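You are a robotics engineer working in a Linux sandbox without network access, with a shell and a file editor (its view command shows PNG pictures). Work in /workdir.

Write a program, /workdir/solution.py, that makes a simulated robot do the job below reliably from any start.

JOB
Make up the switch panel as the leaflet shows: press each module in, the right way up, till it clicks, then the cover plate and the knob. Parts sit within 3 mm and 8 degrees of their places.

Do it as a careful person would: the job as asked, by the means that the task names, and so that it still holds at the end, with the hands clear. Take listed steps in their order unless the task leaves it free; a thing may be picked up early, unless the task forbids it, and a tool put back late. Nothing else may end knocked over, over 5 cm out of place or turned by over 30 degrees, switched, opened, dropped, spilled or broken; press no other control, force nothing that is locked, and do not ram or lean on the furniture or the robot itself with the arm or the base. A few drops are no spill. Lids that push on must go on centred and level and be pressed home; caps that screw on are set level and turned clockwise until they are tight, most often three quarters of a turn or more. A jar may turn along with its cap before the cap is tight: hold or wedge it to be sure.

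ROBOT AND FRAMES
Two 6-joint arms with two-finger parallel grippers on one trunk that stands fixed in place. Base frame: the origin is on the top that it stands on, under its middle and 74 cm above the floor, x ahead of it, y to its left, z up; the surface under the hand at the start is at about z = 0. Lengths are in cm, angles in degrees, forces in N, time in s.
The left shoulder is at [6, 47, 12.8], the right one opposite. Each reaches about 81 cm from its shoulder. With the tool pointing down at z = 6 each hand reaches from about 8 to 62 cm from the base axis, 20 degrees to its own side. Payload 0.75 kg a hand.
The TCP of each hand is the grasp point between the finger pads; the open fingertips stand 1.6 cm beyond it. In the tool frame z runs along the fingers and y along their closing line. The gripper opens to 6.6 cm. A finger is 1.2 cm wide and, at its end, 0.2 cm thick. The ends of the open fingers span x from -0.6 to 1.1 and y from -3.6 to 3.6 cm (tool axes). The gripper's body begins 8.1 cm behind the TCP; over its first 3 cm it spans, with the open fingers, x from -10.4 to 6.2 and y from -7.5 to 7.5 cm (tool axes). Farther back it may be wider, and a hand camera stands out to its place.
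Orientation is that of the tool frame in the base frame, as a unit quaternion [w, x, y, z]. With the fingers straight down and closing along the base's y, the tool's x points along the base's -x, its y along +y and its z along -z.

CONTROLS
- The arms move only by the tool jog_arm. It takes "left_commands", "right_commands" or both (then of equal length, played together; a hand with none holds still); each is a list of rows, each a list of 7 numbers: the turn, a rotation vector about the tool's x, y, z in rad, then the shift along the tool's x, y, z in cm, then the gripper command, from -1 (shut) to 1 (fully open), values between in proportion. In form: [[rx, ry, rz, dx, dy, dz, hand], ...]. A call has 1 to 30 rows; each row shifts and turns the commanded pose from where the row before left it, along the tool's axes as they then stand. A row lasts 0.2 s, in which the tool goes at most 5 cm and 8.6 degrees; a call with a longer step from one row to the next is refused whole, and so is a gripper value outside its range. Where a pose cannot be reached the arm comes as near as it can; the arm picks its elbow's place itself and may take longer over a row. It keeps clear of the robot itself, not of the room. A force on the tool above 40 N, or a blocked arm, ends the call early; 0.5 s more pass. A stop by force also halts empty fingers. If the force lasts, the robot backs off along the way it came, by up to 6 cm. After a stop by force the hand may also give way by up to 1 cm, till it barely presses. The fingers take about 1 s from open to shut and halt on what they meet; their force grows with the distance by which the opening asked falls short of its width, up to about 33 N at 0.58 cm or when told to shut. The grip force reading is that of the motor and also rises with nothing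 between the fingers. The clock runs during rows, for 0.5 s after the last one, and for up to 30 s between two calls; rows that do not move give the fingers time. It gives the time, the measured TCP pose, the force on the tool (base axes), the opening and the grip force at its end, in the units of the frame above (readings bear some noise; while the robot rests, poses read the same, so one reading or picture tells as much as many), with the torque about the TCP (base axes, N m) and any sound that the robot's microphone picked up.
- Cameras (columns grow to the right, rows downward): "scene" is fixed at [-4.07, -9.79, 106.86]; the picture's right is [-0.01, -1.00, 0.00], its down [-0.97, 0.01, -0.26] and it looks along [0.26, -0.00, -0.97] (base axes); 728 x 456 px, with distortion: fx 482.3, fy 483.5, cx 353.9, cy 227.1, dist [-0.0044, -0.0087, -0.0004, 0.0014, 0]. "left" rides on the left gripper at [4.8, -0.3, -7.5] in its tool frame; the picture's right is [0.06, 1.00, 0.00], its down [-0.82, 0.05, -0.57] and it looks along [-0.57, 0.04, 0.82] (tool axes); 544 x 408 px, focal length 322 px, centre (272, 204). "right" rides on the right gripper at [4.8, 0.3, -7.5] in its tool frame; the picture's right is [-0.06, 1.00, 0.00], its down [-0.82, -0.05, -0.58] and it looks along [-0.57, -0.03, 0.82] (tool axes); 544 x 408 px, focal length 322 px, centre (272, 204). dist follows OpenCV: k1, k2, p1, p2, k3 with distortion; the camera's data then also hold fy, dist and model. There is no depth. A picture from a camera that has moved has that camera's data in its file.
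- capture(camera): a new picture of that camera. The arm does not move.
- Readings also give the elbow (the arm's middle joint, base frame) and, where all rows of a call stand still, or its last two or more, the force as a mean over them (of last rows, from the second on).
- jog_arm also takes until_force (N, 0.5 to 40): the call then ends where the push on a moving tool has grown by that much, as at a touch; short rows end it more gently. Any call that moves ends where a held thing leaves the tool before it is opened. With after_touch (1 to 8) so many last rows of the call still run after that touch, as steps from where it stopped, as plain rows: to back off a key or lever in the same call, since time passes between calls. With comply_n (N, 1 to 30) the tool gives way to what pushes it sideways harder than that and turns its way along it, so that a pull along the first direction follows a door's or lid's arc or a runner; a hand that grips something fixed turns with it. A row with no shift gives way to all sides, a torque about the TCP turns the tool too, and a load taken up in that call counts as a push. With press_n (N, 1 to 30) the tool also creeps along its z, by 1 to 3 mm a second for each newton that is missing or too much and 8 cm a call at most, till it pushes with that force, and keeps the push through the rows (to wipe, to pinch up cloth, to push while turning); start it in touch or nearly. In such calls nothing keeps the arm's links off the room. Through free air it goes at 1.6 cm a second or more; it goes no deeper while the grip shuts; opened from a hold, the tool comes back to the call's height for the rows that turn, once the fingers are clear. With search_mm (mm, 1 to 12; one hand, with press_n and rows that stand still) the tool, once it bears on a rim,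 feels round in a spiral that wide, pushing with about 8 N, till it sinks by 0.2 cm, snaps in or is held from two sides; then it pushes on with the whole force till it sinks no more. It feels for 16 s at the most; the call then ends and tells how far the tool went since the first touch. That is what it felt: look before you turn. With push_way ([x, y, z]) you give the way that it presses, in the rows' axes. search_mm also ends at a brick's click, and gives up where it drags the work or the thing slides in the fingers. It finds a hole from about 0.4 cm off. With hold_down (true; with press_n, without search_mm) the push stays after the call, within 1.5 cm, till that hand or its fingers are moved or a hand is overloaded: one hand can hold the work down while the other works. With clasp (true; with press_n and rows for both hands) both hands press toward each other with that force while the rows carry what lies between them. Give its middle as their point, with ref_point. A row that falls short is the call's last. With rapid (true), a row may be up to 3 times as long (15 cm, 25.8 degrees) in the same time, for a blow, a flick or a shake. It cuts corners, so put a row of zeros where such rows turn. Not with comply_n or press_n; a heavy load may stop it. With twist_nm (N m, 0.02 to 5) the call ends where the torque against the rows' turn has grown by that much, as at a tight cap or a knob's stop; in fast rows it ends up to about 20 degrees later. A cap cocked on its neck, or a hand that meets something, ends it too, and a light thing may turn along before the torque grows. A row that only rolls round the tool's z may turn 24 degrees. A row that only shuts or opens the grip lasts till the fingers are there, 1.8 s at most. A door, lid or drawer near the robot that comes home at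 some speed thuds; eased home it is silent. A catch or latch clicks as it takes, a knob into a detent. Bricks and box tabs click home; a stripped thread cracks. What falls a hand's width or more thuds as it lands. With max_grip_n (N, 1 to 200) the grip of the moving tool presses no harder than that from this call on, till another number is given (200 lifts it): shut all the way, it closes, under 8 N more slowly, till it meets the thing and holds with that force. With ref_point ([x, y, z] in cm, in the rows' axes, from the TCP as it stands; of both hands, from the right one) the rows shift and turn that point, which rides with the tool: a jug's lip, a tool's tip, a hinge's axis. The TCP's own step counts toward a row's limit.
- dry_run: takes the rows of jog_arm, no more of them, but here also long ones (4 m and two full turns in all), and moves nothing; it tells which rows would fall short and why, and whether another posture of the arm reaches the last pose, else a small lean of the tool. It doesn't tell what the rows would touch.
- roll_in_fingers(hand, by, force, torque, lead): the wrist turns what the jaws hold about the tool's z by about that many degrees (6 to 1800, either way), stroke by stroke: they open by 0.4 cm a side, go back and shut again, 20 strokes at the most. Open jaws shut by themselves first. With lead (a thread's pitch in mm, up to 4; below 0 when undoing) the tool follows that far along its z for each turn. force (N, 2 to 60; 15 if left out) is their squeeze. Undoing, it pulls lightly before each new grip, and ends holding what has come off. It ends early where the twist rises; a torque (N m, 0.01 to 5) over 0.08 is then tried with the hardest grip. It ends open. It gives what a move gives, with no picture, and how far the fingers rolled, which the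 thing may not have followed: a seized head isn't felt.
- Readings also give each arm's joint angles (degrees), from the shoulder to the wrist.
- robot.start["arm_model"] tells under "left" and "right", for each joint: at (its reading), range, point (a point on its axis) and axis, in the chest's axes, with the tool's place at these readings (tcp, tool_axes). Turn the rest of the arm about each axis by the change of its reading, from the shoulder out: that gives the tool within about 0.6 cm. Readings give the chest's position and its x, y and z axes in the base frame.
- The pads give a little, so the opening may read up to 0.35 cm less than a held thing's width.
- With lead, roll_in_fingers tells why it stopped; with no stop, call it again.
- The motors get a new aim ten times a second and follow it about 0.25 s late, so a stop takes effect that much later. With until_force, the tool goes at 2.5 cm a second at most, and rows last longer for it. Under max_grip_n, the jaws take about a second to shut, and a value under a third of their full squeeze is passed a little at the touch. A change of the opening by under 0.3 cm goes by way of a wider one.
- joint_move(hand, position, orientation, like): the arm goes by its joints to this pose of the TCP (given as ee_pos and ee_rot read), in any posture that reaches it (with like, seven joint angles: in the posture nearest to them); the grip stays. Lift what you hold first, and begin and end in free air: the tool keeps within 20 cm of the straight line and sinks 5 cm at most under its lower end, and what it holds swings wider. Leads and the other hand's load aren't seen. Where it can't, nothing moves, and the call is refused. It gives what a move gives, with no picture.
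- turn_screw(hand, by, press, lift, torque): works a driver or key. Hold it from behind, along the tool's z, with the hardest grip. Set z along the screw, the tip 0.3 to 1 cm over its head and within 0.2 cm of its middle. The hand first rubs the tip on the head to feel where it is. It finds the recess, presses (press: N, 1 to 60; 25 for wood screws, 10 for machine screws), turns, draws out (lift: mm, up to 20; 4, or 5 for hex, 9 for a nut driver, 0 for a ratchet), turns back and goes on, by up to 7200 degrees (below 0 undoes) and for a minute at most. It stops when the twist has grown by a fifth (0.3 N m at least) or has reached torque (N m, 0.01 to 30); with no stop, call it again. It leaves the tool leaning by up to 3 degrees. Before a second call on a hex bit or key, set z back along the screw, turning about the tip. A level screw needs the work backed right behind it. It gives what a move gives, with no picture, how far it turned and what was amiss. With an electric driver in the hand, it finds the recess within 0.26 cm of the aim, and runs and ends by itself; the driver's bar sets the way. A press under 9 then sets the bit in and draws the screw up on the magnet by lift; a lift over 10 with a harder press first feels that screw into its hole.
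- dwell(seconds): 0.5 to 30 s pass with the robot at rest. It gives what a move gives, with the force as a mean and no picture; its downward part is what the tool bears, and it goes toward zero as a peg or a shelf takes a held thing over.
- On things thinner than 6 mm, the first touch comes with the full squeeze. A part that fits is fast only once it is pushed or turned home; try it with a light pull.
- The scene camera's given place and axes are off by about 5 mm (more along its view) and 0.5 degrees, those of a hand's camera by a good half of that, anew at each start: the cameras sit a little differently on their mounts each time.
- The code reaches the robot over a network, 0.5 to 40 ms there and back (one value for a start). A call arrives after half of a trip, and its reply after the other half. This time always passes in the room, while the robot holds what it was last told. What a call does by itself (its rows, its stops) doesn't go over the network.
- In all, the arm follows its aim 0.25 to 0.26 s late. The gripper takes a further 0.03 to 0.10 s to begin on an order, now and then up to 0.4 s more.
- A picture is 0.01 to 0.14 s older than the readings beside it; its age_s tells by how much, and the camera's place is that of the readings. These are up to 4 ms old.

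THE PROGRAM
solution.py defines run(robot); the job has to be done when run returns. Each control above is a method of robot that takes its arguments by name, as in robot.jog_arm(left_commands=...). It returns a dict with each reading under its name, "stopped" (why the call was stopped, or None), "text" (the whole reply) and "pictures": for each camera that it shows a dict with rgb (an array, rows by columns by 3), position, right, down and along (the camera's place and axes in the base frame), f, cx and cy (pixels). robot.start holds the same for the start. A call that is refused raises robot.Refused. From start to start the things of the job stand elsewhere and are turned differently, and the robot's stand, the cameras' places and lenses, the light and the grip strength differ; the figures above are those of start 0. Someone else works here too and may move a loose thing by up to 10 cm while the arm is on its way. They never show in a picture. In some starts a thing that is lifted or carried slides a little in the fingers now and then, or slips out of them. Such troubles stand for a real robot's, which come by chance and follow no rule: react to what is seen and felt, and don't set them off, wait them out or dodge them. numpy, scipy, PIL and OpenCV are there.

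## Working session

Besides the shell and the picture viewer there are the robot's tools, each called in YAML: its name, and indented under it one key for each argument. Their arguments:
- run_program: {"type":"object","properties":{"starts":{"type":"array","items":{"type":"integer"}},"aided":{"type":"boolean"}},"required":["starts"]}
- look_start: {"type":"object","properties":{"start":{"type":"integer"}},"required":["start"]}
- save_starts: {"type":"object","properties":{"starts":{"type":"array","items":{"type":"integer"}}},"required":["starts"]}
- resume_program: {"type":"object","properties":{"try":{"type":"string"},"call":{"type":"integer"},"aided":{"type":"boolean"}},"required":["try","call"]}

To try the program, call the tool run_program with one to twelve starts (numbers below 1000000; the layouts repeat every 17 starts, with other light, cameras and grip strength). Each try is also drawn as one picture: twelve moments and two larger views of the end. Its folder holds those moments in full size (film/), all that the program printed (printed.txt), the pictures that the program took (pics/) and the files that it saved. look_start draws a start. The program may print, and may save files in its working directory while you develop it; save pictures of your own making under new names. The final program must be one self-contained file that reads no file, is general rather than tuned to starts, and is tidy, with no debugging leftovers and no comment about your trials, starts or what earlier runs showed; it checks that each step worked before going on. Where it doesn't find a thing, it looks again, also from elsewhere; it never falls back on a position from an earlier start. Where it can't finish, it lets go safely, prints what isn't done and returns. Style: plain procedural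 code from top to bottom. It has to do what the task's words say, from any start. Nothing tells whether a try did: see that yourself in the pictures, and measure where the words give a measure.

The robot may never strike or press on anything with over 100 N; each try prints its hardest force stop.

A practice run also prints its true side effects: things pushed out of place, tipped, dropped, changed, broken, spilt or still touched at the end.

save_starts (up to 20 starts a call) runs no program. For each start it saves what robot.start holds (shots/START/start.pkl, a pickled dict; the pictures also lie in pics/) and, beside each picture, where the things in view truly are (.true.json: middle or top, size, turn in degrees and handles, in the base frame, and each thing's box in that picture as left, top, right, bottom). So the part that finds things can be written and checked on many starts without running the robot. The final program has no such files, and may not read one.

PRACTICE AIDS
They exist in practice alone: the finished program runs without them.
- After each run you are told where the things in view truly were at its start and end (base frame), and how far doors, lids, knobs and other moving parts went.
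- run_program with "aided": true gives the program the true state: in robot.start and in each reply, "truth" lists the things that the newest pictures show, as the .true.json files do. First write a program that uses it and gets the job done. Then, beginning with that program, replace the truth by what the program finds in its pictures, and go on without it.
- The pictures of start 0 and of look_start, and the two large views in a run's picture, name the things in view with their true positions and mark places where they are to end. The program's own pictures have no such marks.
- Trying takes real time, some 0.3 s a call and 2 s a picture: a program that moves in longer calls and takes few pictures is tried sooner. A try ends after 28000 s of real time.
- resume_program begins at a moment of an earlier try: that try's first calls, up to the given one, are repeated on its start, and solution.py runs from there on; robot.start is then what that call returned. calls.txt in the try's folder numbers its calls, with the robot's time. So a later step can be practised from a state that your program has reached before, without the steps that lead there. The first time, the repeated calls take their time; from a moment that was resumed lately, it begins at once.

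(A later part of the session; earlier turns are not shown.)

```bash
cd /workdir && cat src/c_vision.py src/d_arm.py
```

```text
# ---------------------------------------------------------------- pictures


def given_place(picture):
    left, _, right = np.linalg.svd(np.stack([picture["right"], picture["down"], picture["along"]], 1))
    place = moved(*picture["position"])
    place[:3, :3] = left @ right
    return place


def pixels(view, points):
    """Where points given in the camera's frame show in its picture."""
    depth = np.maximum(points[..., 2], 0.3)
    x, y = points[..., 0] / depth, points[..., 1] / depth
    if "dist" in view:
        k1, k2, p1, p2, k3 = view["dist"]
        r = np.minimum(x * x + y * y, 2.0)
        gain = 1 + r * (k1 + r * (k2 + r * k3))
        x, y = x * gain + 2 * p1 * x * y + p2 * (r + 2 * x * x), y * gain + p1 * (r + 2 * y * y) + 2 * p2 * x * y
    return np.stack([view["f"] * x + view["cx"] - 0.5, view.get("fy", view["f"]) * y + view["cy"] - 0.5], -1)


def world_pixels(view, points):
    return pixels(view, carry(inverse(view["place"]), points))


def sample(image, at):
    return cv2.remap(image, at[..., 0].astype(np.float32), at[..., 1].astype(np.float32), cv2.INTER_LINEAR)


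def fill_hull(image, at, value):
    hull = cv2.convexHull(np.clip(at, -4000, 4000).astype(np.float32))
    cv2.fillConvexPoly(image, np.round(hull * 8).astype(np.int32), value, cv2.LINE_8, 3)


def soft_step(value, width):
    return 0.5 + 0.5 * np.tanh(value / (2 * width))


def make_view(picture, place):
    """A picture with its camera's place and, for each pixel, its likeness to table, light, dark and warm."""
    view = {key: picture[key] for key in ("f", "fy", "cx", "cy", "dist") if key in picture}
    rgb = np.asarray(picture["rgb"], np.float32)
    smooth = cv2.GaussianBlur(rgb, (0, 0), 0.9) + 4
    teal = np.log((smooth[..., 1] + smooth[..., 2]) / (2 * smooth[..., 0]))
    light = np.log(smooth[..., 1])
    lit = smooth[..., 1] > 45
    table = lit & (abs(teal - np.percentile(teal[lit], 95)) < 0.1)
    teal -= np.median(teal[table])
    light -= np.median(light[table])
    is_table, is_warm, is_light = soft_step(teal + 0.14, 0.025), soft_step(-teal - 0.55, 0.05), soft_step(light + 0.12, 0.07)
    neutral = (1 - is_table) * (1 - is_warm)
    view.update(place=place, rgb=rgb, free=np.ones(rgb.shape[:2], np.float32),
                smooth=cv2.GaussianBlur(rgb, (0, 0), 0.7),
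                classes=np.dstack([is_table, neutral * is_light, neutral * (1 - is_light), is_warm]).astype(np.float32))
    return view


def masked(view, hulls, margin):
    """The view with the given convex bodies of the world struck off its map of usable pixels."""
    free = np.ones_like(view["free"])
    for points in hulls:
        local = carry(inverse(view["place"]), points)
        ahead, behind = local[local[:, 2] > 2, None], local[None, local[:, 2] <= 2]
        cuts = ahead + (behind - ahead) * (ahead[..., 2:] - 2) / (ahead[..., 2:] - behind[..., 2:])
        if len(ahead):
            fill_hull(free, pixels(view, np.vstack([ahead[:, 0], cuts.reshape(-1, 3)])), 0)
    return dict(view, free=cv2.erode(free, np.ones((2 * margin + 1, 2 * margin + 1))) * view["free"])


def unmasked(view):
    return dict(view, free=np.ones_like(view["free"]))


def layers(solids, local):
    """Solids from the farthest to the nearest, for a part posed in the camera's frame."""
    above = inverse(local)[2, 3] > max(points[:, 2].max() for points, _ in solids[:2])
    return solids if above else solids[::-1]


def inside(polygon, at):
    sides = np.roll(polygon, -1, 0) - polygon
    offsets = at[:, None] - polygon[None]
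    return (sides[:, 0] * offsets[..., 1] - sides[:, 1] * offsets[..., 0] >= 0).all(1)


def outline(view, solids, local):
    """Points on a part's visible outlines and their normals in the picture, which point to the lighter side.

    Also tells for each point how much an edge counts that gets darker that way instead, and the points' spacing.
    """
    drawn = []
    for points, paint in layers(solids, local):
        at = pixels(view, carry(local, points))
        order = cv2.convexHull(at.astype(np.float32), returnPoints=False).ravel()
        drawn.append((points[order], at[order], paint))
    corners, owners = np.vstack([d[0] for d in drawn]), np.repeat(range(len(drawn)), [len(d[0]) for d in drawn])
    sides = np.vstack([np.roll(d[0], -1, 0) - d[0] for d in drawn])
    spans = np.vstack([np.roll(d[1], -1, 0) - d[1] for d in drawn])
    lengths = np.linalg.norm(spans, axis=1)
    spacing = np.clip(lengths.sum() / 150, 2, 6)
    counts = np.clip(lengths / spacing, 1, 60).astype(int) * (lengths >= 1)
    side = np.repeat(range(len(counts)), counts)
    shares = (np.arange(len(side)) - np.repeat(np.cumsum(counts) - counts, counts) + 0.5) / counts[side]
    points, owners = corners[side] + shares[:, None] * sides[side], owners[side]
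    normals = spans[side, ::-1] * (1, -1) / lengths[side, None]
    in_camera = carry(local, points)
    at = pixels(view, in_camera)
    shades = np.array([SHADE[paint] for _, _, paint in drawn] + [SHADE[None]])
    within, beyond = np.full(len(at), -1), np.full(len(at), -1)
    for index, (_, polygon, _) in enumerate(drawn):
        if len(polygon) > 2:
            within[inside(polygon, at - 0.3 * normals)] = index
            beyond[inside(polygon, at + 0.6 * normals)] = index
    step = shades[beyond] - shades[owners]
    keep = (within <= owners) & (step != 0) & (in_camera[:, 2] > 1)
    if len(at):
        keep &= sample(view["free"], at[None])[0] > 0.99
    doubt = np.where(abs(step) < 0.09, 1, np.where(beyond >= 0, 0, 0.5))
    return points[keep], normals[keep] * np.sign(step[keep, None]), doubt[keep], spacing


def nearest_edges(view, at, normals, doubt, reach):
    """Offset along each normal to the best edge nearby, and whether there is one."""
    steps = np.arange(-reach - 1.5, reach + 1.6, 0.5)
    across = np.stack([-normals[:, 1], normals[:, 0]], 1)
    line = at[:, None] + steps[None, :, None] * normals[:, None]
    profile = sum(sample(view["smooth"], line + side * across[:, None]) for side in (-1.5, 0, 1.5)) / 3
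    rise = np.linalg.norm(profile[:, 2:] ** 2 - profile[:, :-2] ** 2, axis=2)
    change = np.log((profile[:, 2:] + 20) / (profile[:, :-2] + 20))
    contrast = np.sqrt(np.mean(change ** 2, 2))
    trust = np.where(change.sum(2) > 0, 1, doubt[:, None])
    steps = steps[1:-1]
    peaks = (rise[:, 1:-1] >= rise[:, :-2]) & (rise[:, 1:-1] >= rise[:, 2:])
    merit = peaks * np.sqrt(np.minimum(contrast, 0.25) * trust)[:, 1:-1] * np.exp(-0.5 * (steps[1:-1] / reach) ** 2)
    rows, best = np.arange(len(at)), merit.argmax(1) + 1
    before, peak, after = rise[rows, best - 1], rise[rows, best], rise[rows, best + 1]
    offsets = steps[best] + 0.25 * np.clip((before - after) / np.minimum(before - 2 * peak + after, -1e-6), -1, 1)
    return offsets, (merit.max(1) > 0) & (contrast[rows, best] > 0.028)


def best_shift(view, solids, starts, reach):
    """Of the given poses, each slid about in the picture by up to reach pixels, the one that lies best on edges."""
    smooth = cv2.GaussianBlur(np.log(view["smooth"][..., :2].mean(2) + 20), (0, 0), 1.6)
    slope = np.dstack([cv2.Sobel(smooth, cv2.CV_32F, 1, 0), cv2.Sobel(smooth, cv2.CV_32F, 0, 1)]) / 8
    slope *= (view["free"] / (np.linalg.norm(slope, axis=2) + 0.015))[..., None]
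    half = reach // 2
    slope = np.pad(slope[::2, ::2], ((half + 1, half + 1), (half + 1, half + 1), (0, 0)))
    best_score, best = -np.inf, starts[0]
    for start in starts:
        local = inverse(view["place"]) @ start
        points, normals, doubt, _ = outline(unmasked(view), solids, local)
        score = np.zeros((2 * half + 1, 2 * half + 1))
        for (u, v), normal, weight in zip(np.round(pixels(view, carry(local, points)) / 2).astype(int) + 1, normals, doubt):
            rise = slope[v:v + 2 * half + 1, u:u + 2 * half + 1] @ normal
            score += np.maximum(rise, -weight * rise)
        score /= np.sqrt(len(points) + 1)
        if score.max() > best_score:
            v, u = np.unravel_index(score.argmax(), score.shape)
            turn = np.degrees(np.array([(half - v) * 1.86, (u - half) * 1.8, 0]) / view["f"])
            best_score, best = score.max(), view["place"] @ pose(turn) @ local
    return best


def fit_edges(view, solids, expected, pivot, slack, start=None, reaches=(8, 6, 4, 3, 2)):
    """Pose of a part that lays its outlines on the picture's edges.

    The part may turn and shift from its expected pose by about slack, along the axes of the pose pivot.
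    Also tells the share of outline that found an edge, and its support, which grows with the outline's length too.
    """
    to_camera, on_pivot = inverse(view["place"]) @ pivot, inverse(pivot) @ expected
    values = np.zeros(6) if start is None else six(inverse(pivot) @ start @ inverse(on_pivot))
    prior = np.diag(1 / np.asarray(slack, float) ** 2)

    def local(v):
        return to_camera @ pose(v[:3], v[3:]) @ on_pivot

    for reach in reaches:
        points, normals, doubt, spacing = outline(view, solids, local(values))
        if len(points) < 12:
            return {"place": expected, "share": 0.0, "support": 0.0}
        at = pixels(view, carry(local(values), points))
        offsets, found = nearest_edges(view, at, normals, doubt, reach)
        targets = at + offsets[:, None] * normals
        slopes = np.stack([((pixels(view, carry(local(values + step), points)) - at) * normals).sum(1) * 1e3
                           for step in np.eye(6) * 1e-3], 1)
        for _ in range(4):
            miss = ((targets - pixels(view, carry(local(values), points))) * normals).sum(1)
            weights = found / (1 + (miss / (0.25 * reach)) ** 2) / (0.5 * reach) ** 2
            values = values + np.linalg.solve(slopes.T @ (slopes * weights[:, None]) + prior,
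                                              slopes.T @ (weights * miss) - prior @ values)
    share = float(np.mean(found & (abs(miss) < 1.2)))
    length = len(points) * spacing * norm(local(values)[:3, 3]) / view["f"]
    return {"place": view["place"] @ local(values), "share": share, "support": length * (share - 0.35)}


def best_of(fits, measure="support"):
    return max(fits, key=lambda fit: fit[measure])


def close_up(view, centre, scale, size):
    """A made-up camera at the view's place that looks straight at a point, with the map of its pixels."""
    eye = view["place"][:3, 3]
    along = (centre - eye) / norm(centre - eye)
    right = np.cross(view["place"][:3, 1], along)
    right /= norm(right)
    place = moved(*eye)
    place[:3, :3] = np.stack([right, np.cross(along, right), along], 1)
    camera = {"place": place, "f": scale * norm(centre - eye), "cx": size / 2, "cy": size / 2}
    u, v = np.meshgrid(*2 * [(np.arange(size) + 0.5 - size / 2) / camera["f"]])
    return camera, world_pixels(view, carry(place, 50 * np.dstack([u, v, np.ones_like(u)])))


def paint_part(camera, solids, place, image, colours):
    local = inverse(camera["place"]) @ place
    for points, paint in layers(solids, local):
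        fill_hull(image, pixels(camera, carry(local, points)), colours[paint])
    return image


# ---------------------------------------------------------------- finding the loose parts

MATCH = {"white": (-1, 1, -0.2, 0.8), "dark": (-0.5, -0.3, 0.8, -0.8), "black": (-0.8, 0.4, 0.9, -0.8),
         "knob": (-0.6, 1, 0.5, -1), "ribs": (-0.5, 0.4, 0.8, -1)}
HALO = (0, -1, -0.35, -0.3)
FAMILY = {"blank": ("blank", "plain", "red", "amber"), "socket": WIDE, "charger": ("charger",), "knob": ("knob",)}
SIDES = {shape: (turned(y=87), turned(y=-87), turned(x=77), turned(x=-77)) for shape in FAMILY} | {"knob": (turned(y=90),)}


def shape_of(kind):
    return next((shape for shape, kinds in FAMILY.items() if kind in kinds), kind)


def middle(kind):
    return np.array([0, 0, {"knob": 0.8, "cover": 0.4}.get(kind, 1.7)])


def resting(kind, attitude, x, y, floor=0.0):
    """Pose of a part in this attitude that rests on the floor with its middle over x, y."""
    place = attitude @ moved(*-middle(kind))
    lowest = min(carry(place, points)[:, 2].min() for points, _ in SOLIDS[kind][:2])
    return moved(x, y, floor - lowest) @ place


def upright(place):
    return place[2, 2] > 0.9


def attitudes(shape, lying):
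    """The turns in which a shape looks different, as it stands or else as it lies on a side or on its face."""
    span = {"knob": 1, "socket": 90}.get(shape, 180)
    if not lying:
        return [turned(z=yaw) for yaw in range(0, span, 10)]
    over = [turned(z=yaw) @ turned(x=180) for yaw in range(0, span, 10) if shape != "knob"]
    sides = SIDES[shape][::4 if shape == "socket" else 2]
    return over + [turned(z=yaw) @ side for side in sides for yaw in range(0, 180 if shape == "knob" else 360, 10)]


def match_shape(view, spot, shape, turns):
    """The pose of a shape, resting near a spot in one of the given turns, that explains most of the picture."""
    scale, size, slide = 6, 84, 13
    camera, lookup = close_up(view, spot + (0, 0, 1.7), scale, size)
    seen = sample(view["free"], lookup)
    classes = sample(view["classes"], lookup) * seen[..., None]
    best = None
    for turn in turns:
        place = resting(shape, turn, *spot)
        colours = MATCH if upright(turn) else dict(MATCH, dark=MATCH["black"])
        weights = paint_part(camera, SOLIDS[shape][:2], place, np.zeros((size, size, 4), np.float32), colours)
        body = (weights[..., 0] < 0).astype(np.uint8)
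        weights[cv2.dilate(body, np.ones((7, 7))) > cv2.dilate(body, np.ones((3, 3)))] = HALO
        inner = np.s_[slide:-slide, slide:-slide]
        scores = cv2.matchTemplate(classes, weights[inner], cv2.TM_CCORR)
        if best is None or scores.max() > best[0]:
            v, u = np.unravel_index(scores.argmax(), scores.shape)
            ideal = weights[inner].max(2)
            shown = float((ideal * seen[v:v + len(ideal), u:u + len(ideal)]).sum())
            best = (float(scores.max()), place, u - slide, v - slide, shown, shown / float(ideal.sum()))
    score, place, u, v, shown, share = best
    centre, eye = carry(place, middle(shape)), camera["place"][:3, 3]
    ray = centre - eye + camera["place"][:3, :3] @ (u / scale, v / scale, 0)
    shift = eye + ray * (centre[2] - eye[2]) / ray[2] - centre
    return {"kind": shape, "place": moved(*shift) @ place, "score": score / scale ** 2,
            "match": score / max(shown, 1.0), "shown": share}


def read_face(view, shape, place):
    """Kind of module and way up that best explain the marks on a face, and how clearly they do.

    Glare can make black look white, so from near only the marks tell the charger from the other narrow modules.
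    """
    scale, size = 16, 112
    centre = carry(place, (0, 0, FACE_HEIGHT))
    camera, lookup = close_up(view, centre, scale, size)
    pixel = scale * norm(centre - view["place"][:3, 3]) / view["f"]
    blur = np.hypot(1.0, 0.9 * pixel)
    seen = np.log(cv2.GaussianBlur(sample(view["rgb"], lookup), (0, 0), 1.0) + 8)
    border = 0.2 + 0.8 * pixel / scale
< truncated lines 300-354 >
...0.85 / (part["share"] + 0.01), 1, 1.5) ** 6
    part["merit"] = part["score"] * part["share"] ** 2 * (1 if upright(part["place"]) else 0.8)
    return propped(view, part)


def examine(view, table, spot, upset):
    """The part near a spot, or None. After an upset it may also lie on a side or on its face."""
    found = []
    for lying in (False, True):
        rough = [match_shape(table, spot, shape, attitudes(shape, lying)) for shape in FAMILY]
        rough = [part for part in rough if part["match"] > 0.3 and part["shown"] > (0.9 if lying else 0.45)]
        found += [refine_part(view, table, part) for part in rough if part["score"] > 0.65 * best_of(rough, "score")["score"]]
        best = best_of(found, "merit") if found else None
        if not upset or best and (best["shown"] < 0.8 or best["share"] > 0.85 and best["match"] > 0.6):
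            break
    return best if best and best["share"] > 0.6 else None


def track(view, part, reach):
    """A known part with its pose fitted to a new picture, or None if it doesn't show near there."""
    kind, centre = part["kind"], moved(*place_of(part))
    tilt = 0.3 if part["place"][2, 2] > 0.999 else 4
    starts = [centre @ pose((0, 0, yaw), (0, 0, z)) @ inverse(centre) @ part["place"]
              for yaw in (-4, -2, 0, 2, 4) for z in ((-1.6, 0, 1.6) if kind == "cover" else (0,))]
    solids = SOLIDS[kind] if kind == "cover" else creased(SOLIDS[kind])
    fit = fit_edges(view, solids, best_shift(view, solids, starts, reach), centre,
                    (tilt, tilt, 3, 0.3, 0.3, 0.2) if kind != "knob" or tilt > 1 else (tilt, tilt, 0.01, 0.3, 0.3, 0.06))
    trace("track", kind, fit["share"], gap(fit["place"], part["place"]))
    return propped(view, dict(part, **fit)) if fit["share"] > 0.52 else None


def table_grid(step, z):
    x, y = np.meshgrid(np.arange(-10, 64, step), np.arange(-64, 64, step))
    return np.dstack([x, y, np.full(x.shape, z)])


def find_parts(view, table, upset):
    """All loose parts that a picture shows; table is the same view with all but the bare table masked."""
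    grid = table_grid(0.25, 2.2)
    local = carry(inverse(view["place"]), grid)
    classes = sample(view["classes"] * table["free"][..., None], pixels(view, local))
    classes *= ((local[..., 2] > 1) & (np.linalg.norm(local, axis=2) < (170 if "dist" in view else 40)))[..., None]
    heap, around = cv2.GaussianBlur(classes @ (0, 1, 0.7, 1), (0, 0), 4), cv2.blur(classes, (41, 41))
    peaks = (heap == cv2.dilate(heap, np.ones((17, 17)))) & (heap > 0.16) & (around[..., 0] > 0.35 * around.sum(2))
    parts = [examine(view, table, spot * (1, 1, 0), upset) for spot in grid[peaks]]
    kept = []
    for part in sorted(filter(None, parts), key=lambda p: -p["merit"]):
        if all(norm(place_of(part) - place_of(other)) > 2.2 for other in kept):
            kept.append(part)
    return kept


# ---------------------------------------------------------------- finding the frame, the cover plate and the leaflet


def match_plate(view, z, weigh, yaws):
    """Score and pose on a level plane where a plate's template matches best."""
    step = 0.4
    grid = table_grid(step, z)
    classes = sample(view["classes"] * view["free"][..., None], world_pixels(view, grid))
    x, y = np.meshgrid(*2 * [np.arange(-38, 39) * step])
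    best = (-np.inf, None)
    for yaw in yaws:
        local = carry(turned(z=-yaw), np.dstack([x, y, 0 * x]))
        weights = weigh(abs(local[..., 0]), abs(local[..., 1])).astype(np.float32)
        scores = cv2.matchTemplate(classes, weights, cv2.TM_CCORR) / weights.max(2).sum()
        if scores.max() > best[0]:
            row, column = np.unravel_index(scores.argmax(), scores.shape)
            best = (float(scores.max()), moved(*grid[row + 38, column + 38]) @ turned(z=yaw))
    return best


def frame_weights(x, y):
    top = (x < FRAME_HALF[0]) & (y < FRAME_HALF[1])
    slots = (x < 9) & (abs(y - ROW_Y) < 1.9)
    around = ~top & (x < FRAME_HALF[0] + 2) & (y < FRAME_HALF[1] + 2)
    return (np.multiply.outer(top & ~slots, (-1, 1, 0, -1)) + np.multiply.outer(slots, (-1.5, 0.3, 0.6, -1))
            + np.multiply.outer(around, (0.5, -1, -0.3, 1)))


def cover_weights(x, y):
    whole = (x < 10.4) & (y < 7.8)
    windows = (x < 9.05) & (abs(y - ROW_Y) < 2.3)
    around = ~whole & (x < 11.6) & (y < 9)
    return np.multiply.outer(whole & ~windows, (-1, 1, -1, -1)) + np.multiply.outer(windows | around, (0.5, -1, 0, 0.5))


def find_leaflet(view, frame):
    """Pose of the middle of the leaflet's front foot."""
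    face = [(x, 0.364 * z, z) for x in np.arange(-20.25, 21, 1.5) for z in (0.8, 3)]
    face += [(x, 0.364 * z, z) for x in (-20.2, 20.2) for z in np.arange(1, 12.0)]
    around = [(x, -1.0, 0) for x in np.arange(-20.25, 21, 1.5)]
    around += [(x, 0.364 * z, z) for x in (-21.8, 21.8) for z in np.arange(1, 8.0)]
    offsets = np.stack(np.meshgrid(np.arange(-16, 16, 0.6), np.arange(-25, 25, 0.6), [0.0]), -1).reshape(-1, 1, 3)
    offsets = offsets + (frame[0, 3] + 24, frame[1, 3], 0)
    light = (view["classes"][..., 1] - view["classes"][..., 0]) * view["free"]
    best = (-np.inf, None)
    for yaw in range(-120, -59, 2):
        values = sample(light, world_pixels(view, offsets + carry(turned(z=yaw), face + around)))
        scores = (values[:, :len(face)].mean(1) - values[:, len(face):].mean(1)) / 2
        if scores.max() > best[0]:
            best = (float(scores.max()), moved(*offsets[scores.argmax(), 0]) @ turned(z=yaw))
    return best[1]


# ---------------------------------------------------------------- the arms

JOINT_LOW = np.array([-100, -95, 30, -110, 12, -163])
JOINT_HIGH = np.array([150, 66, 160, 110, 120, 163])
FRICTION = np.array([0.33, 0.7, 0.5, 0.2, 0.22, 0.45])
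SHAKE = np.array([0.6, 1.3, 1.1, 0.5, 0.55, 0.8])
SCATTER = np.array([0.1, 0.15, 0.15, 0.09, 0.15, 0.12])
FULL_OPENING = 6.6
TIP = np.array([0.28, 0, 1.6])


def shoulder(arm):
    return np.array([6, -47 * arm["side"], 12.8])


def links(arm, q):
    """Poses of the upper arm, the forearm and the tool at these joint angles."""
    side = arm["side"]
    upper = pose((0, 0, side * q[0]), shoulder(arm)) @ turned(y=q[1])
    fore = upper @ pose((0, q[2], 0), (6, 0, 30))
    wrist = fore @ pose((0, 0, side * q[3]), (0, 0, 30)) @ turned(y=q[4])
    return upper, fore, wrist @ pose((0, 0, side * q[5]), (0, 0, 20))


def angles(arm, tool):
    """Joint angles, elbow up, that bring the tool to a pose (or each of many), or as near as the arm is long."""
    side, upper, offset = arm["side"], np.hypot(6, 30), np.arctan2(6, 30)
    x, y, z = np.moveaxis(tool[..., :3, 3] - 20 * tool[..., :3, 2] - shoulder(arm), -1, 0)
    bend = np.arccos(np.clip((x * x + y * y + z * z - upper ** 2 - 30 ** 2) / (60 * upper), -1, 1))
    lift = np.arctan2(np.hypot(x, y), z) - np.arctan2(30 * np.sin(bend), upper + 30 * np.cos(bend))
    swing, pitch = np.arctan2(y, x), lift + bend
    east, north, up = np.moveaxis(tool[..., :3, :3], (-2, -1), (0, 1))
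    outward, across = np.cos(swing) * east + np.sin(swing) * north, np.cos(swing) * north - np.sin(swing) * east
    under, along = np.cos(pitch) * outward - np.sin(pitch) * up, np.sin(pitch) * outward + np.cos(pitch) * up
    return np.degrees(np.stack([side * swing, lift - offset, bend + offset, side * np.arctan2(across[2], under[2]),
                                np.arccos(np.clip(along[2], -1, 1)), side * np.arctan2(along[1], -along[0])], -1))


def overrun(q):
    return np.maximum(JOINT_LOW - q, q - JOINT_HIGH)


def in_range(q, margin):
    return np.all(overrun(q) <= -margin, axis=-1)


def can_follow(arm, path, margin):
    """Whether these joint angles go at most a margin beyond their range, or beyond where they already are."""
    return bool(np.all(overrun(np.array(path)) <= np.maximum(0, overrun(arm["q"])) + margin))


def make_arm(robot, hand, sounds):
    """q holds the joint readings, aim their commands, errors the offsets of the joints and of the camera."""
    arm = {"robot": robot, "hand": hand, "side": 1 if hand == "right" else -1, "errors": np.zeros(12), "sightings": [],
           "q": np.array(robot.start["arm_model"][hand]["at"])[[0, 1, 3, 4, 5, 6]], "learned": np.zeros((2, 6)),
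           "opening": FULL_OPENING, "width": robot.start[hand + "_width"], "held": None, "aim_known": False,
           "sounds": sounds}
    arm["aim"] = arm["q"].copy()
    arm["mount"] = inverse(links(arm, arm["q"])[2]) @ given_place(robot.start["pictures"][hand])
    return arm


def true_tool(arm):
    return links(arm, arm["q"] + arm["errors"][:6])[2]


def true_camera(arm, q, errors):
    return links(arm, q + errors[:6])[2] @ arm["mount"] @ pose(errors[6:9], errors[9:])


def listen(sounds, reply):
    sounds += re.findall(r"\w+", reply.get("heard") or "")
    return reply


def command(arm, control, **arguments):
    """Use a control that moves the arm and take its readings. False if it is refused, is stopped or falls short."""
    try:
        reply = listen(arm["sounds"], control(**arguments))
    except arm["robot"].Refused as refusal:
        trace("REFUSED", refusal)
        return False
    w, x, y, z = reply[arm["hand"] + "_ee_rot"]
    tool = pose(Rotation.from_quat([x, y, z, w]).as_rotvec(degrees=True), reply[arm["hand"] + "_ee_pos"])
    arm.update(q=angles(arm, tool), width=reply[arm["hand"] + "_width"])
    return not reply["stopped"] and not any("out of reach" in name for name in reply)


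def row(start, end, opening):
    step = six(inverse(start) @ end)
    return [*np.radians(step[:3]).tolist(), *step[3:].tolist(), 2 * opening / FULL_OPENING - 1]


def send(arm, aims, **options):
    """Command these joint angles one after the other. False if they are out of range or the arm didn't follow."""
    if not can_follow(arm, aims, 4):
        trace("OUT OF RANGE", aims[-1])
        return False
    tools = [links(arm, arm["aim"])[2]]
    for aim in aims:
        whole = six(inverse(tools[-1]) @ links(arm, aim)[2])
        count = int(max(norm(whole[:3]) / 8.4, norm(whole[3:]) / 4.9)) + 1
        tools += [tools[-1] @ pose(whole[:3] * share, whole[3:] * share) for share in np.arange(1, count + 1) / count]
    rows = [row(start, end, arm["opening"]) for start, end in zip(tools, tools[1:])]
    went = all(command(arm, arm["robot"].jog_arm, **{arm["hand"] + "_commands": rows[first:first + 30]}, **options)
               for first in range(0, len(rows), 30))
    if went and (options or max(abs(arm["q"] - aims[-1])) < 6):
        arm["aim"] = np.array(aims[-1])
        return True
    trace("DID NOT FOLLOW", went, arm["q"] - aims[-1])
    arm.update(aim=resting_aim(arm), aim_known=False)
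    return False


def lead(arm, q, way):
    """How far a command has to lie beyond the angles q, against weight and friction, for joints that move this way."""
    upper, fore, tool = links(arm, q)
    centre = carry(tool, (0, 0, -15))
    levers = [np.cross(link[:3, 1], centre - link[:3, 3])[2] for link in (upper, fore)]
    sag = np.array([0, levers[0] / 41, levers[1] / 60, 0, 0, 0])
    return sag + way * FRICTION + (arm["learned"] * [1 - way, 1 + way]).sum(0) / 2


def resting_aim(arm):
    return arm["q"] + lead(arm, arm["q"], np.zeros(6))


def reset_aim(arm):
    """Tell the robot outright where to hold the hand, so that its command is known again."""
    aim = resting_aim(arm)
    tool = links(arm, aim)[2]
    x, y, z, w = Rotation.from_matrix(tool[:3, :3]).as_quat().tolist()
    if command(arm, arm["robot"].joint_move, hand=arm["hand"], position=tool[:3, 3].tolist(), orientation=[w, x, y, z],
               like=np.insert(aim, 2, 0).tolist()):
        arm.update(aim=aim, aim_known=True)


def follow(arm, path, learn=0.0, **options):
    """Lead the tool through these true poses, a row for each. False if the robot stopped on the way."""
    goal, way, aims = arm["q"], np.zeros(6), []
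    for tool in path:
        step = angles(arm, tool) - arm["errors"][:6] - goal
        going = abs(step) > 0.05
        way, goal = np.where(going, np.sign(step), way), goal + step * going
        aims.append(goal + lead(arm, goal, way))
    if not send(arm, aims + aims[-1:], **options):
        return False
    arm["learned"] += learn * np.clip(goal - arm["q"], -0.5, 0.5) * np.stack([way < 0, way > 0])
    return True


def eased(count):
    """Shares of a way for so many rows, slow at the start and slower at the end."""
    time = np.arange(1, count + 1) / count
    speed = np.minimum(np.minimum(time / 0.2, (1.05 - time) / 0.4), 1)
    return np.cumsum(speed) / speed.sum()


def straight(start, goal, speed):
    """Poses along a straight move, about speed cm apart."""
    whole = six(inverse(start) @ goal)
    count = int(1.4 * max(norm(whole[3:]) / speed, norm(whole[:3]) / 5)) + 2
    return [start @ pose(whole[:3] * share, whole[3:] * share) for share in eased(count)]


def glide(arm, goal, speed=1.5, learn=0.3):
    return follow(arm, straight(true_tool(arm), goal, speed), learn)


def swung(arm, tool, rise):
    """A pose after the shoulder alone has raised it."""
    q = angles(arm, tool)
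    q[1] -= np.degrees(rise / norm((tool[:3, 3] - shoulder(arm))[:2]))
    return links(arm, q)[2]


def dip(arm, depth):
    """Lower the tool by the shoulder alone: the other joints stay put, so it strays least to the side."""
    tool = true_tool(arm)
    return follow(arm, [swung(arm, tool, -depth * share) for share in eased(int(3 * abs(depth)) + 3)])


def settle(arm, goal, point, tolerance):
    """Bring a point of the tool to within a tolerance of where the goal pose puts it. False if the robot stopped.

    Joints stick and slip, so only those that help most are moved, each with a fading shake about its new angle.
    """
    def misses(q):
        return gap(links(arm, q + arm["errors"][:6])[2] @ moved(*point), goal @ moved(*point)) / tolerance

    extra = np.zeros(6)
    for _ in range(8):
        q, miss = arm["q"], misses(arm["q"])
        if max(abs(miss)) < 1:
            break
        slopes = np.stack([(misses(q + step) - miss) * 10 for step in np.eye(6) * 0.1], 1)
        options = []
        for used in np.array(list(itertools.product((0, 1), repeat=6))[1:]):
            step = -np.linalg.pinv(slopes * used) @ miss * used
            options.append((norm(miss + slopes @ step) ** 2 + 0.2 * np.sum((slopes * used * SCATTER) ** 2), step))
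        step = min(options, key=lambda option: option[0])[1]
        step *= min(1, 3 / max(abs(step)))
        centre = q + step + lead(arm, q + step, np.zeros(6)) + extra
        if not send(arm, [centre + np.sign(step) * SHAKE * share for share in (1, -0.88, 0.76, -0.64, 0.52, -0.4, 0)]):
            return False
        short = np.clip(q + step - arm["q"], -0.6, 0.6) * (step != 0)
        extra += 0.25 * short
        arm["learned"] += 0.15 * short
    return True


def set_opening(arm, opening):
    arm["opening"] = float(np.clip(opening, 0, FULL_OPENING))
    return send(arm, [arm["aim"]])
```

```bash
cd /workdir && sed -n 195,275p src/c_vision.py; cat src/e_room.py
```

```text
    return {"place": view["place"] @ local(values), "share": share, "support": length * (share - 0.35)}


def best_of(fits, measure="support"):
    return max(fits, key=lambda fit: fit[measure])


def close_up(view, centre, scale, size):
    """A made-up camera at the view's place that looks straight at a point, with the map of its pixels."""
    eye = view["place"][:3, 3]
    along = (centre - eye) / norm(centre - eye)
    right = np.cross(view["place"][:3, 1], along)
    right /= norm(right)
    place = moved(*eye)
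    place[:3, :3] = np.stack([right, np.cross(along, right), along], 1)
    camera = {"place": place, "f": scale * norm(centre - eye), "cx": size / 2, "cy": size / 2}
    u, v = np.meshgrid(*2 * [(np.arange(size) + 0.5 - size / 2) / camera["f"]])
    return camera, world_pixels(view, carry(place, 50 * np.dstack([u, v, np.ones_like(u)])))


def paint_part(camera, solids, place, image, colours):
    local = inverse(camera["place"]) @ place
    for points, paint in layers(solids, local):
        fill_hull(image, pixels(camera, carry(local, points)), colours[paint])
    return image


# ---------------------------------------------------------------- finding the loose parts

MATCH = {"white": (-1, 1, -0.2, 0.8), "dark": (-0.5, -0.3, 0.8, -0.8), "black": (-0.8, 0.4, 0.9, -0.8),
         "knob": (-0.6, 1, 0.5, -1), "ribs": (-0.5, 0.4, 0.8, -1)}
HALO = (0, -1, -0.35, -0.3)
FAMILY = {"blank": ("blank", "plain", "red", "amber"), "socket": WIDE, "charger": ("charger",), "knob": ("knob",)}
SIDES = {shape: (turned(y=87), turned(y=-87), turned(x=77), turned(x=-77)) for shape in FAMILY} | {"knob": (turned(y=90),)}


def shape_of(kind):
    return next((shape for shape, kinds in FAMILY.items() if kind in kinds), kind)


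def middle(kind):
    return np.array([0, 0, {"knob": 0.8, "cover": 0.4}.get(kind, 1.7)])


def resting(kind, attitude, x, y, floor=0.0):
    """Pose of a part in this attitude that rests on the floor with its middle over x, y."""
    place = attitude @ moved(*-middle(kind))
    lowest = min(carry(place, points)[:, 2].min() for points, _ in SOLIDS[kind][:2])
    return moved(x, y, floor - lowest) @ place


def upright(place):
    return place[2, 2] > 0.9


def attitudes(shape, lying):
    """The turns in which a shape looks different, as it stands or else as it lies on a side or on its face."""
    span = {"knob": 1, "socket": 90}.get(shape, 180)
    if not lying:
        return [turned(z=yaw) for yaw in range(0, span, 10)]
    over = [turned(z=yaw) @ turned(x=180) for yaw in range(0, span, 10) if shape != "knob"]
    sides = SIDES[shape][::4 if shape == "socket" else 2]
    return over + [turned(z=yaw) @ side for side in sides for yaw in range(0, 180 if shape == "knob" else 360, 10)]


def match_shape(view, spot, shape, turns):
    """The pose of a shape, resting near a spot in one of the given turns, that explains most of the picture."""
    scale, size, slide = 6, 84, 13
    camera, lookup = close_up(view, spot + (0, 0, 1.7), scale, size)
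    seen = sample(view["free"], lookup)
    classes = sample(view["classes"], lookup) * seen[..., None]
    best = None
    for turn in turns:
        place = resting(shape, turn, *spot)
        colours = MATCH if upright(turn) else dict(MATCH, dark=MATCH["black"])
        weights = paint_part(camera, SOLIDS[shape][:2], place, np.zeros((size, size, 4), np.float32), colours)
        body = (weights[..., 0] < 0).astype(np.uint8)
        weights[cv2.dilate(body, np.ones((7, 7))) > cv2.dilate(body, np.ones((3, 3)))] = HALO
        inner = np.s_[slide:-slide, slide:-slide]
        scores = cv2.matchTemplate(classes, weights[inner], cv2.TM_CCORR)
        if best is None or scores.max() > best[0]:

# ---------------------------------------------------------------- keeping clear of things

CARRY_HEIGHT = 13.5
RISE = 3.5


def block(x, y, z):
    return np.array(list(itertools.product(x, y, z)), float)


def column(radius, low, high, x=0.0, y=0.0):
    return np.vstack([disc(radius, low, x, y, 12), disc(radius, high, x, y, 12)])


def fingers(width):
    """Both fingers as convex bodies in the tool's frame, as far back as the hand's camera sees them."""
    one = np.vstack([block((-0.2, 0.75), (0, 0.2), (1.6,)), block((-2.15, 2.7), (0.25, 2), (-5,)),
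                     block((-2.15, 2.7), (0.25, 8), (-5.5,))]) + (0, width / 2, 0)
    return [one, one * (1, -1, 1)]


GRIPPER = [block((-4, 4), (-7.5, 7.5), (-14, -8.1)), block((-10.4, -4), (-4, 4), (-14, -8.1)),
           block((4, 6.8), (-2.6, 2.6), (-12, -6.6)), column(4.5, -24, -14)]
GRIPPER_SKIN = np.vstack([block(np.linspace(low[0], high[0], 4), np.linspace(low[1], high[1], 5), (low[2], high[2]))
                          for low, high in ((body.min(0), body.max(0)) for body in GRIPPER[:3])] + GRIPPER[3:])


def part_hull(kind, place):
    return carry(place, np.vstack(BODIES[kind]))


def arm_hulls(arm):
    upper, fore, tool = links(arm, arm["q"] + arm["errors"][:6])
    hulls = [carry(upper, np.vstack([column(5, -5, 5), column(5.8, 23, 35, x=5)])), carry(fore, column(4.5, -4, 34))]
    return hulls + [carry(tool, body) for body in GRIPPER + fingers(arm["width"])]


def fixture_hulls(job):
    """The camera mast, the feet of the arms, the leaflet, the cover plate's rest, and the panel on its board."""
    hulls = [np.vstack([disc(2.5, 7), disc(2.5, 58, -17)]), block((-14, -9), (-5.8, 5.8), (55, 61)), column(5.2, 0, 5),
             column(3.4, 0, 11)]
    for y in (-47, 47):
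        hulls += [column(10.2, 0, 1.6, 6, y), column(6.5, 0, 9, 6, y), column(4.5, 0, 17, 6, y),
                  block((-14.5, 6), (y - 5.5, y + 5.5), (0, 7))]
    hulls.append(carry(job["leaflet"], np.vstack([block((-21.5, 21.5), (-0.5, 19.8), (0,)),
                                                  block((-21.5, 21.5), (9, 10.3), (27,))])))
    hulls += [carry(rest, block((-8.5, 8.5), (-8, 8), (0, 0.9))) for rest in job["rests"]]
    hulls.append(carry(job["frame"], block((-12.5, 12.5), (-9.9, 9.9), (-FRAME_TOP, 1.5 - FRAME_TOP))))
    hulls.append(carry(job["frame"], block((-10.4, 10.4), (-7.8, 7.8), (-FRAME_TOP, 0.8 * job["cover_home"]))))
    return hulls + [part_hull(slot["kind"], job["frame"] @ seat(slot)) for slot in job["slots"] if slot["home"]]


def obstacles(job, arm=None, but=None):
    """Faces of the convex bodies on the table, and where each body's faces begin; with an arm, the other arm too."""
    hulls = fixture_hulls(job) + [part_hull(part["kind"], part["place"]) for part in job["parts"] if part is not but]
    hulls += [hull for other in job["arms"] if arm and other is not arm for hull in arm_hulls(other)]
    faces = [np.unique(ConvexHull(hull).equations.round(4), axis=0) for hull in hulls]
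    return np.vstack(faces), np.cumsum([0] + [len(f) for f in faces[:-1]])


def distances(bodies, points):
    faces, firsts = bodies
    return np.maximum.reduceat(points @ faces[:, :3].T + faces[:, 3], firsts, axis=1).min(1)


def finger_skin(width):
    back = np.array([0, 0.8, 1.6, 2.6, 4, 6, 8])
    return np.array([(TIP[0] + x * (0.5 + 0.29 * b), side * (width / 2 + y * (0.2 + 0.27 * b)), TIP[2] - b)
                     for b in back for x in (-1, 1) for y in (0, 1) for side in (-1, 1)])


def room_for(arm, bodies, tool, extra):
    """Least distance from any obstacle of the gripper, the forearm and some more points of the tool's frame."""
    fore = links(arm, angles(arm, tool))[1]
    return min(distances(bodies, carry(tool, GRIPPER_SKIN)).min() - 0.7, distances(bodies, carry(tool, extra)).min(),
               distances(bodies, carry(fore, block((0,), (0,), range(0, 31, 5)))).min() - 5)


def raised(tool, height):
    return moved(z=max(0.0, height - tool[2, 3])) @ tool


def over(tool, height=RISE):
    """Where a low pose (or each of many) is come at from: straight above it, but from farther out near an arm's foot."""
    x, y, closing = tool[..., 0, 3] - 6, tool[..., 1, 3] - 47 * np.sign(tool[..., 1, 3]), tool[..., :3, 1]
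    way = np.stack([x, y, 0 * x], -1) * (np.clip((18 - np.hypot(x, y)) / 6, 0, 0.7) / np.hypot(x, y))[..., None]
    result = tool.copy()
    result[..., :3, 3] += height * (way - closing * (way * closing).sum(-1, keepdims=True) + (0, 0, 1))
    return result


def hover(tool):
    """The pose at carrying height that leads to a low pose (or each of many): first over it, then back along the fingers."""
    result = over(tool)
    back = np.maximum(0, CARRY_HEIGHT - result[..., 2:3, 3]) / np.maximum(-result[..., 2:3, 2], 0.3)
    result[..., :3, 3] -= back * result[..., :3, 2]
    return result


def rise(arm):
    """Take the tool up to carrying height. False if the robot stopped on the way."""
    tool = true_tool(arm)
    if tool[2, 3] > CARRY_HEIGHT - 1.5:
        return True
    path = straight(tool, over(tool), 1.5) + straight(over(tool), hover(tool), 2.5)
    if not can_follow(arm, angles(arm, np.array(path)), 1):
        path = [swung(arm, tool, (CARRY_HEIGHT - tool[2, 3]) * share) for share in eased(8)]
    return follow(arm, path)


def sweep(arm, start, goal):
    """Poses along a move of the joints in step, kept from sinking on the way."""
    q0, q1 = angles(arm, start), angles(arm, goal)
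    probes = [links(arm, q)[2] for q in np.linspace(q0, q1, 7)]
    steps = np.array([gap(b, a) for a, b in zip(probes, probes[1:])])
    rows = 6 * max(np.linalg.norm(steps[:, 3:], axis=1).max() / 4.3, np.linalg.norm(steps[:, :3], axis=1).max() / 7.8)
    return [raised(links(arm, q0 + s * (q1 - q0))[2], start[2, 3] + s * (goal[2, 3] - start[2, 3]))
            for s in eased(int(1.36 * rows) + 2)]


def drawn_in(arm, tool, radius, height):
    """The tool at the same swing and roll of the arm, but upright and at another distance and height."""
    q = angles(arm, tool)
    swing = pose((0, 0, arm["side"] * q[0]), shoulder(arm) * (1, 1, 0))
    return swing @ pose((0, 180, 0), (radius, 0, height)) @ turned(z=arm["side"] * q[5])


def travel(job, arm, goal, opening=None):
    """Bring the tool to a pose at carrying height or above, round whatever is in the way. False if it isn't there."""
    if not rise(arm):
        return False
    if opening is not None:
        arm["opening"] = min(opening, FULL_OPENING)
    if not arm["aim_known"]:
        reset_aim(arm)
    start, bodies = true_tool(arm), obstacles(job, arm)
    extra = finger_skin(arm["width"])
    if arm["held"]:
        extra = np.vstack([extra, part_hull(arm["held"]["kind"], arm["held"]["in_hand"])])
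    wanted = min(2.5, room_for(arm, bodies, start, extra), room_for(arm, bodies, goal, extra)) - 0.5
    best = (-np.inf, None)
    detours = [[drawn_in(arm, end, radius, height) for end in (start, goal)]
               for radius, height in ((36, 17), (30, 20), (24, 26))]
    for stops in [[]] + [detour[k] for detour in detours for k in (np.s_[:1], np.s_[1:], np.s_[:])]:
        legs = [sweep(arm, a, b) for a, b in zip([start] + stops, stops + [goal])]
        path = np.array([tool for leg in legs for tool in leg])
        if not can_follow(arm, angles(arm, path), 2):
            continue
        room = min(room_for(arm, bodies, tool, extra) for tool in path)
        best = max(best, (room, legs), key=lambda option: option[0])
        if room > wanted:
            break
    return best[0] > min(wanted, 0.5) and all(follow(arm, leg) for leg in best[1])


def park(job, arm, swing=0):
    """Draw the hand back to its own side. False if it isn't there."""
    goal = pose((0, 0, arm["side"] * swing), shoulder(arm) * (1, 1, 0)) @ pose((0, 180, 0), (25, 0, 27))
    goal = goal @ turned(z=arm["side"] * np.clip(arm["q"][5], -60, 60))
    return any(norm((goal - true_tool(arm))[:3, 3]) < 4 or travel(job, arm, goal) for _ in range(3))


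def go_to(job, arm, goal, opening=None):
    """Travel to a pose once the other arm is out of the way."""
    return all(park(job, other) for other in job["arms"] if other is not arm) and travel(job, arm, goal, opening)
```

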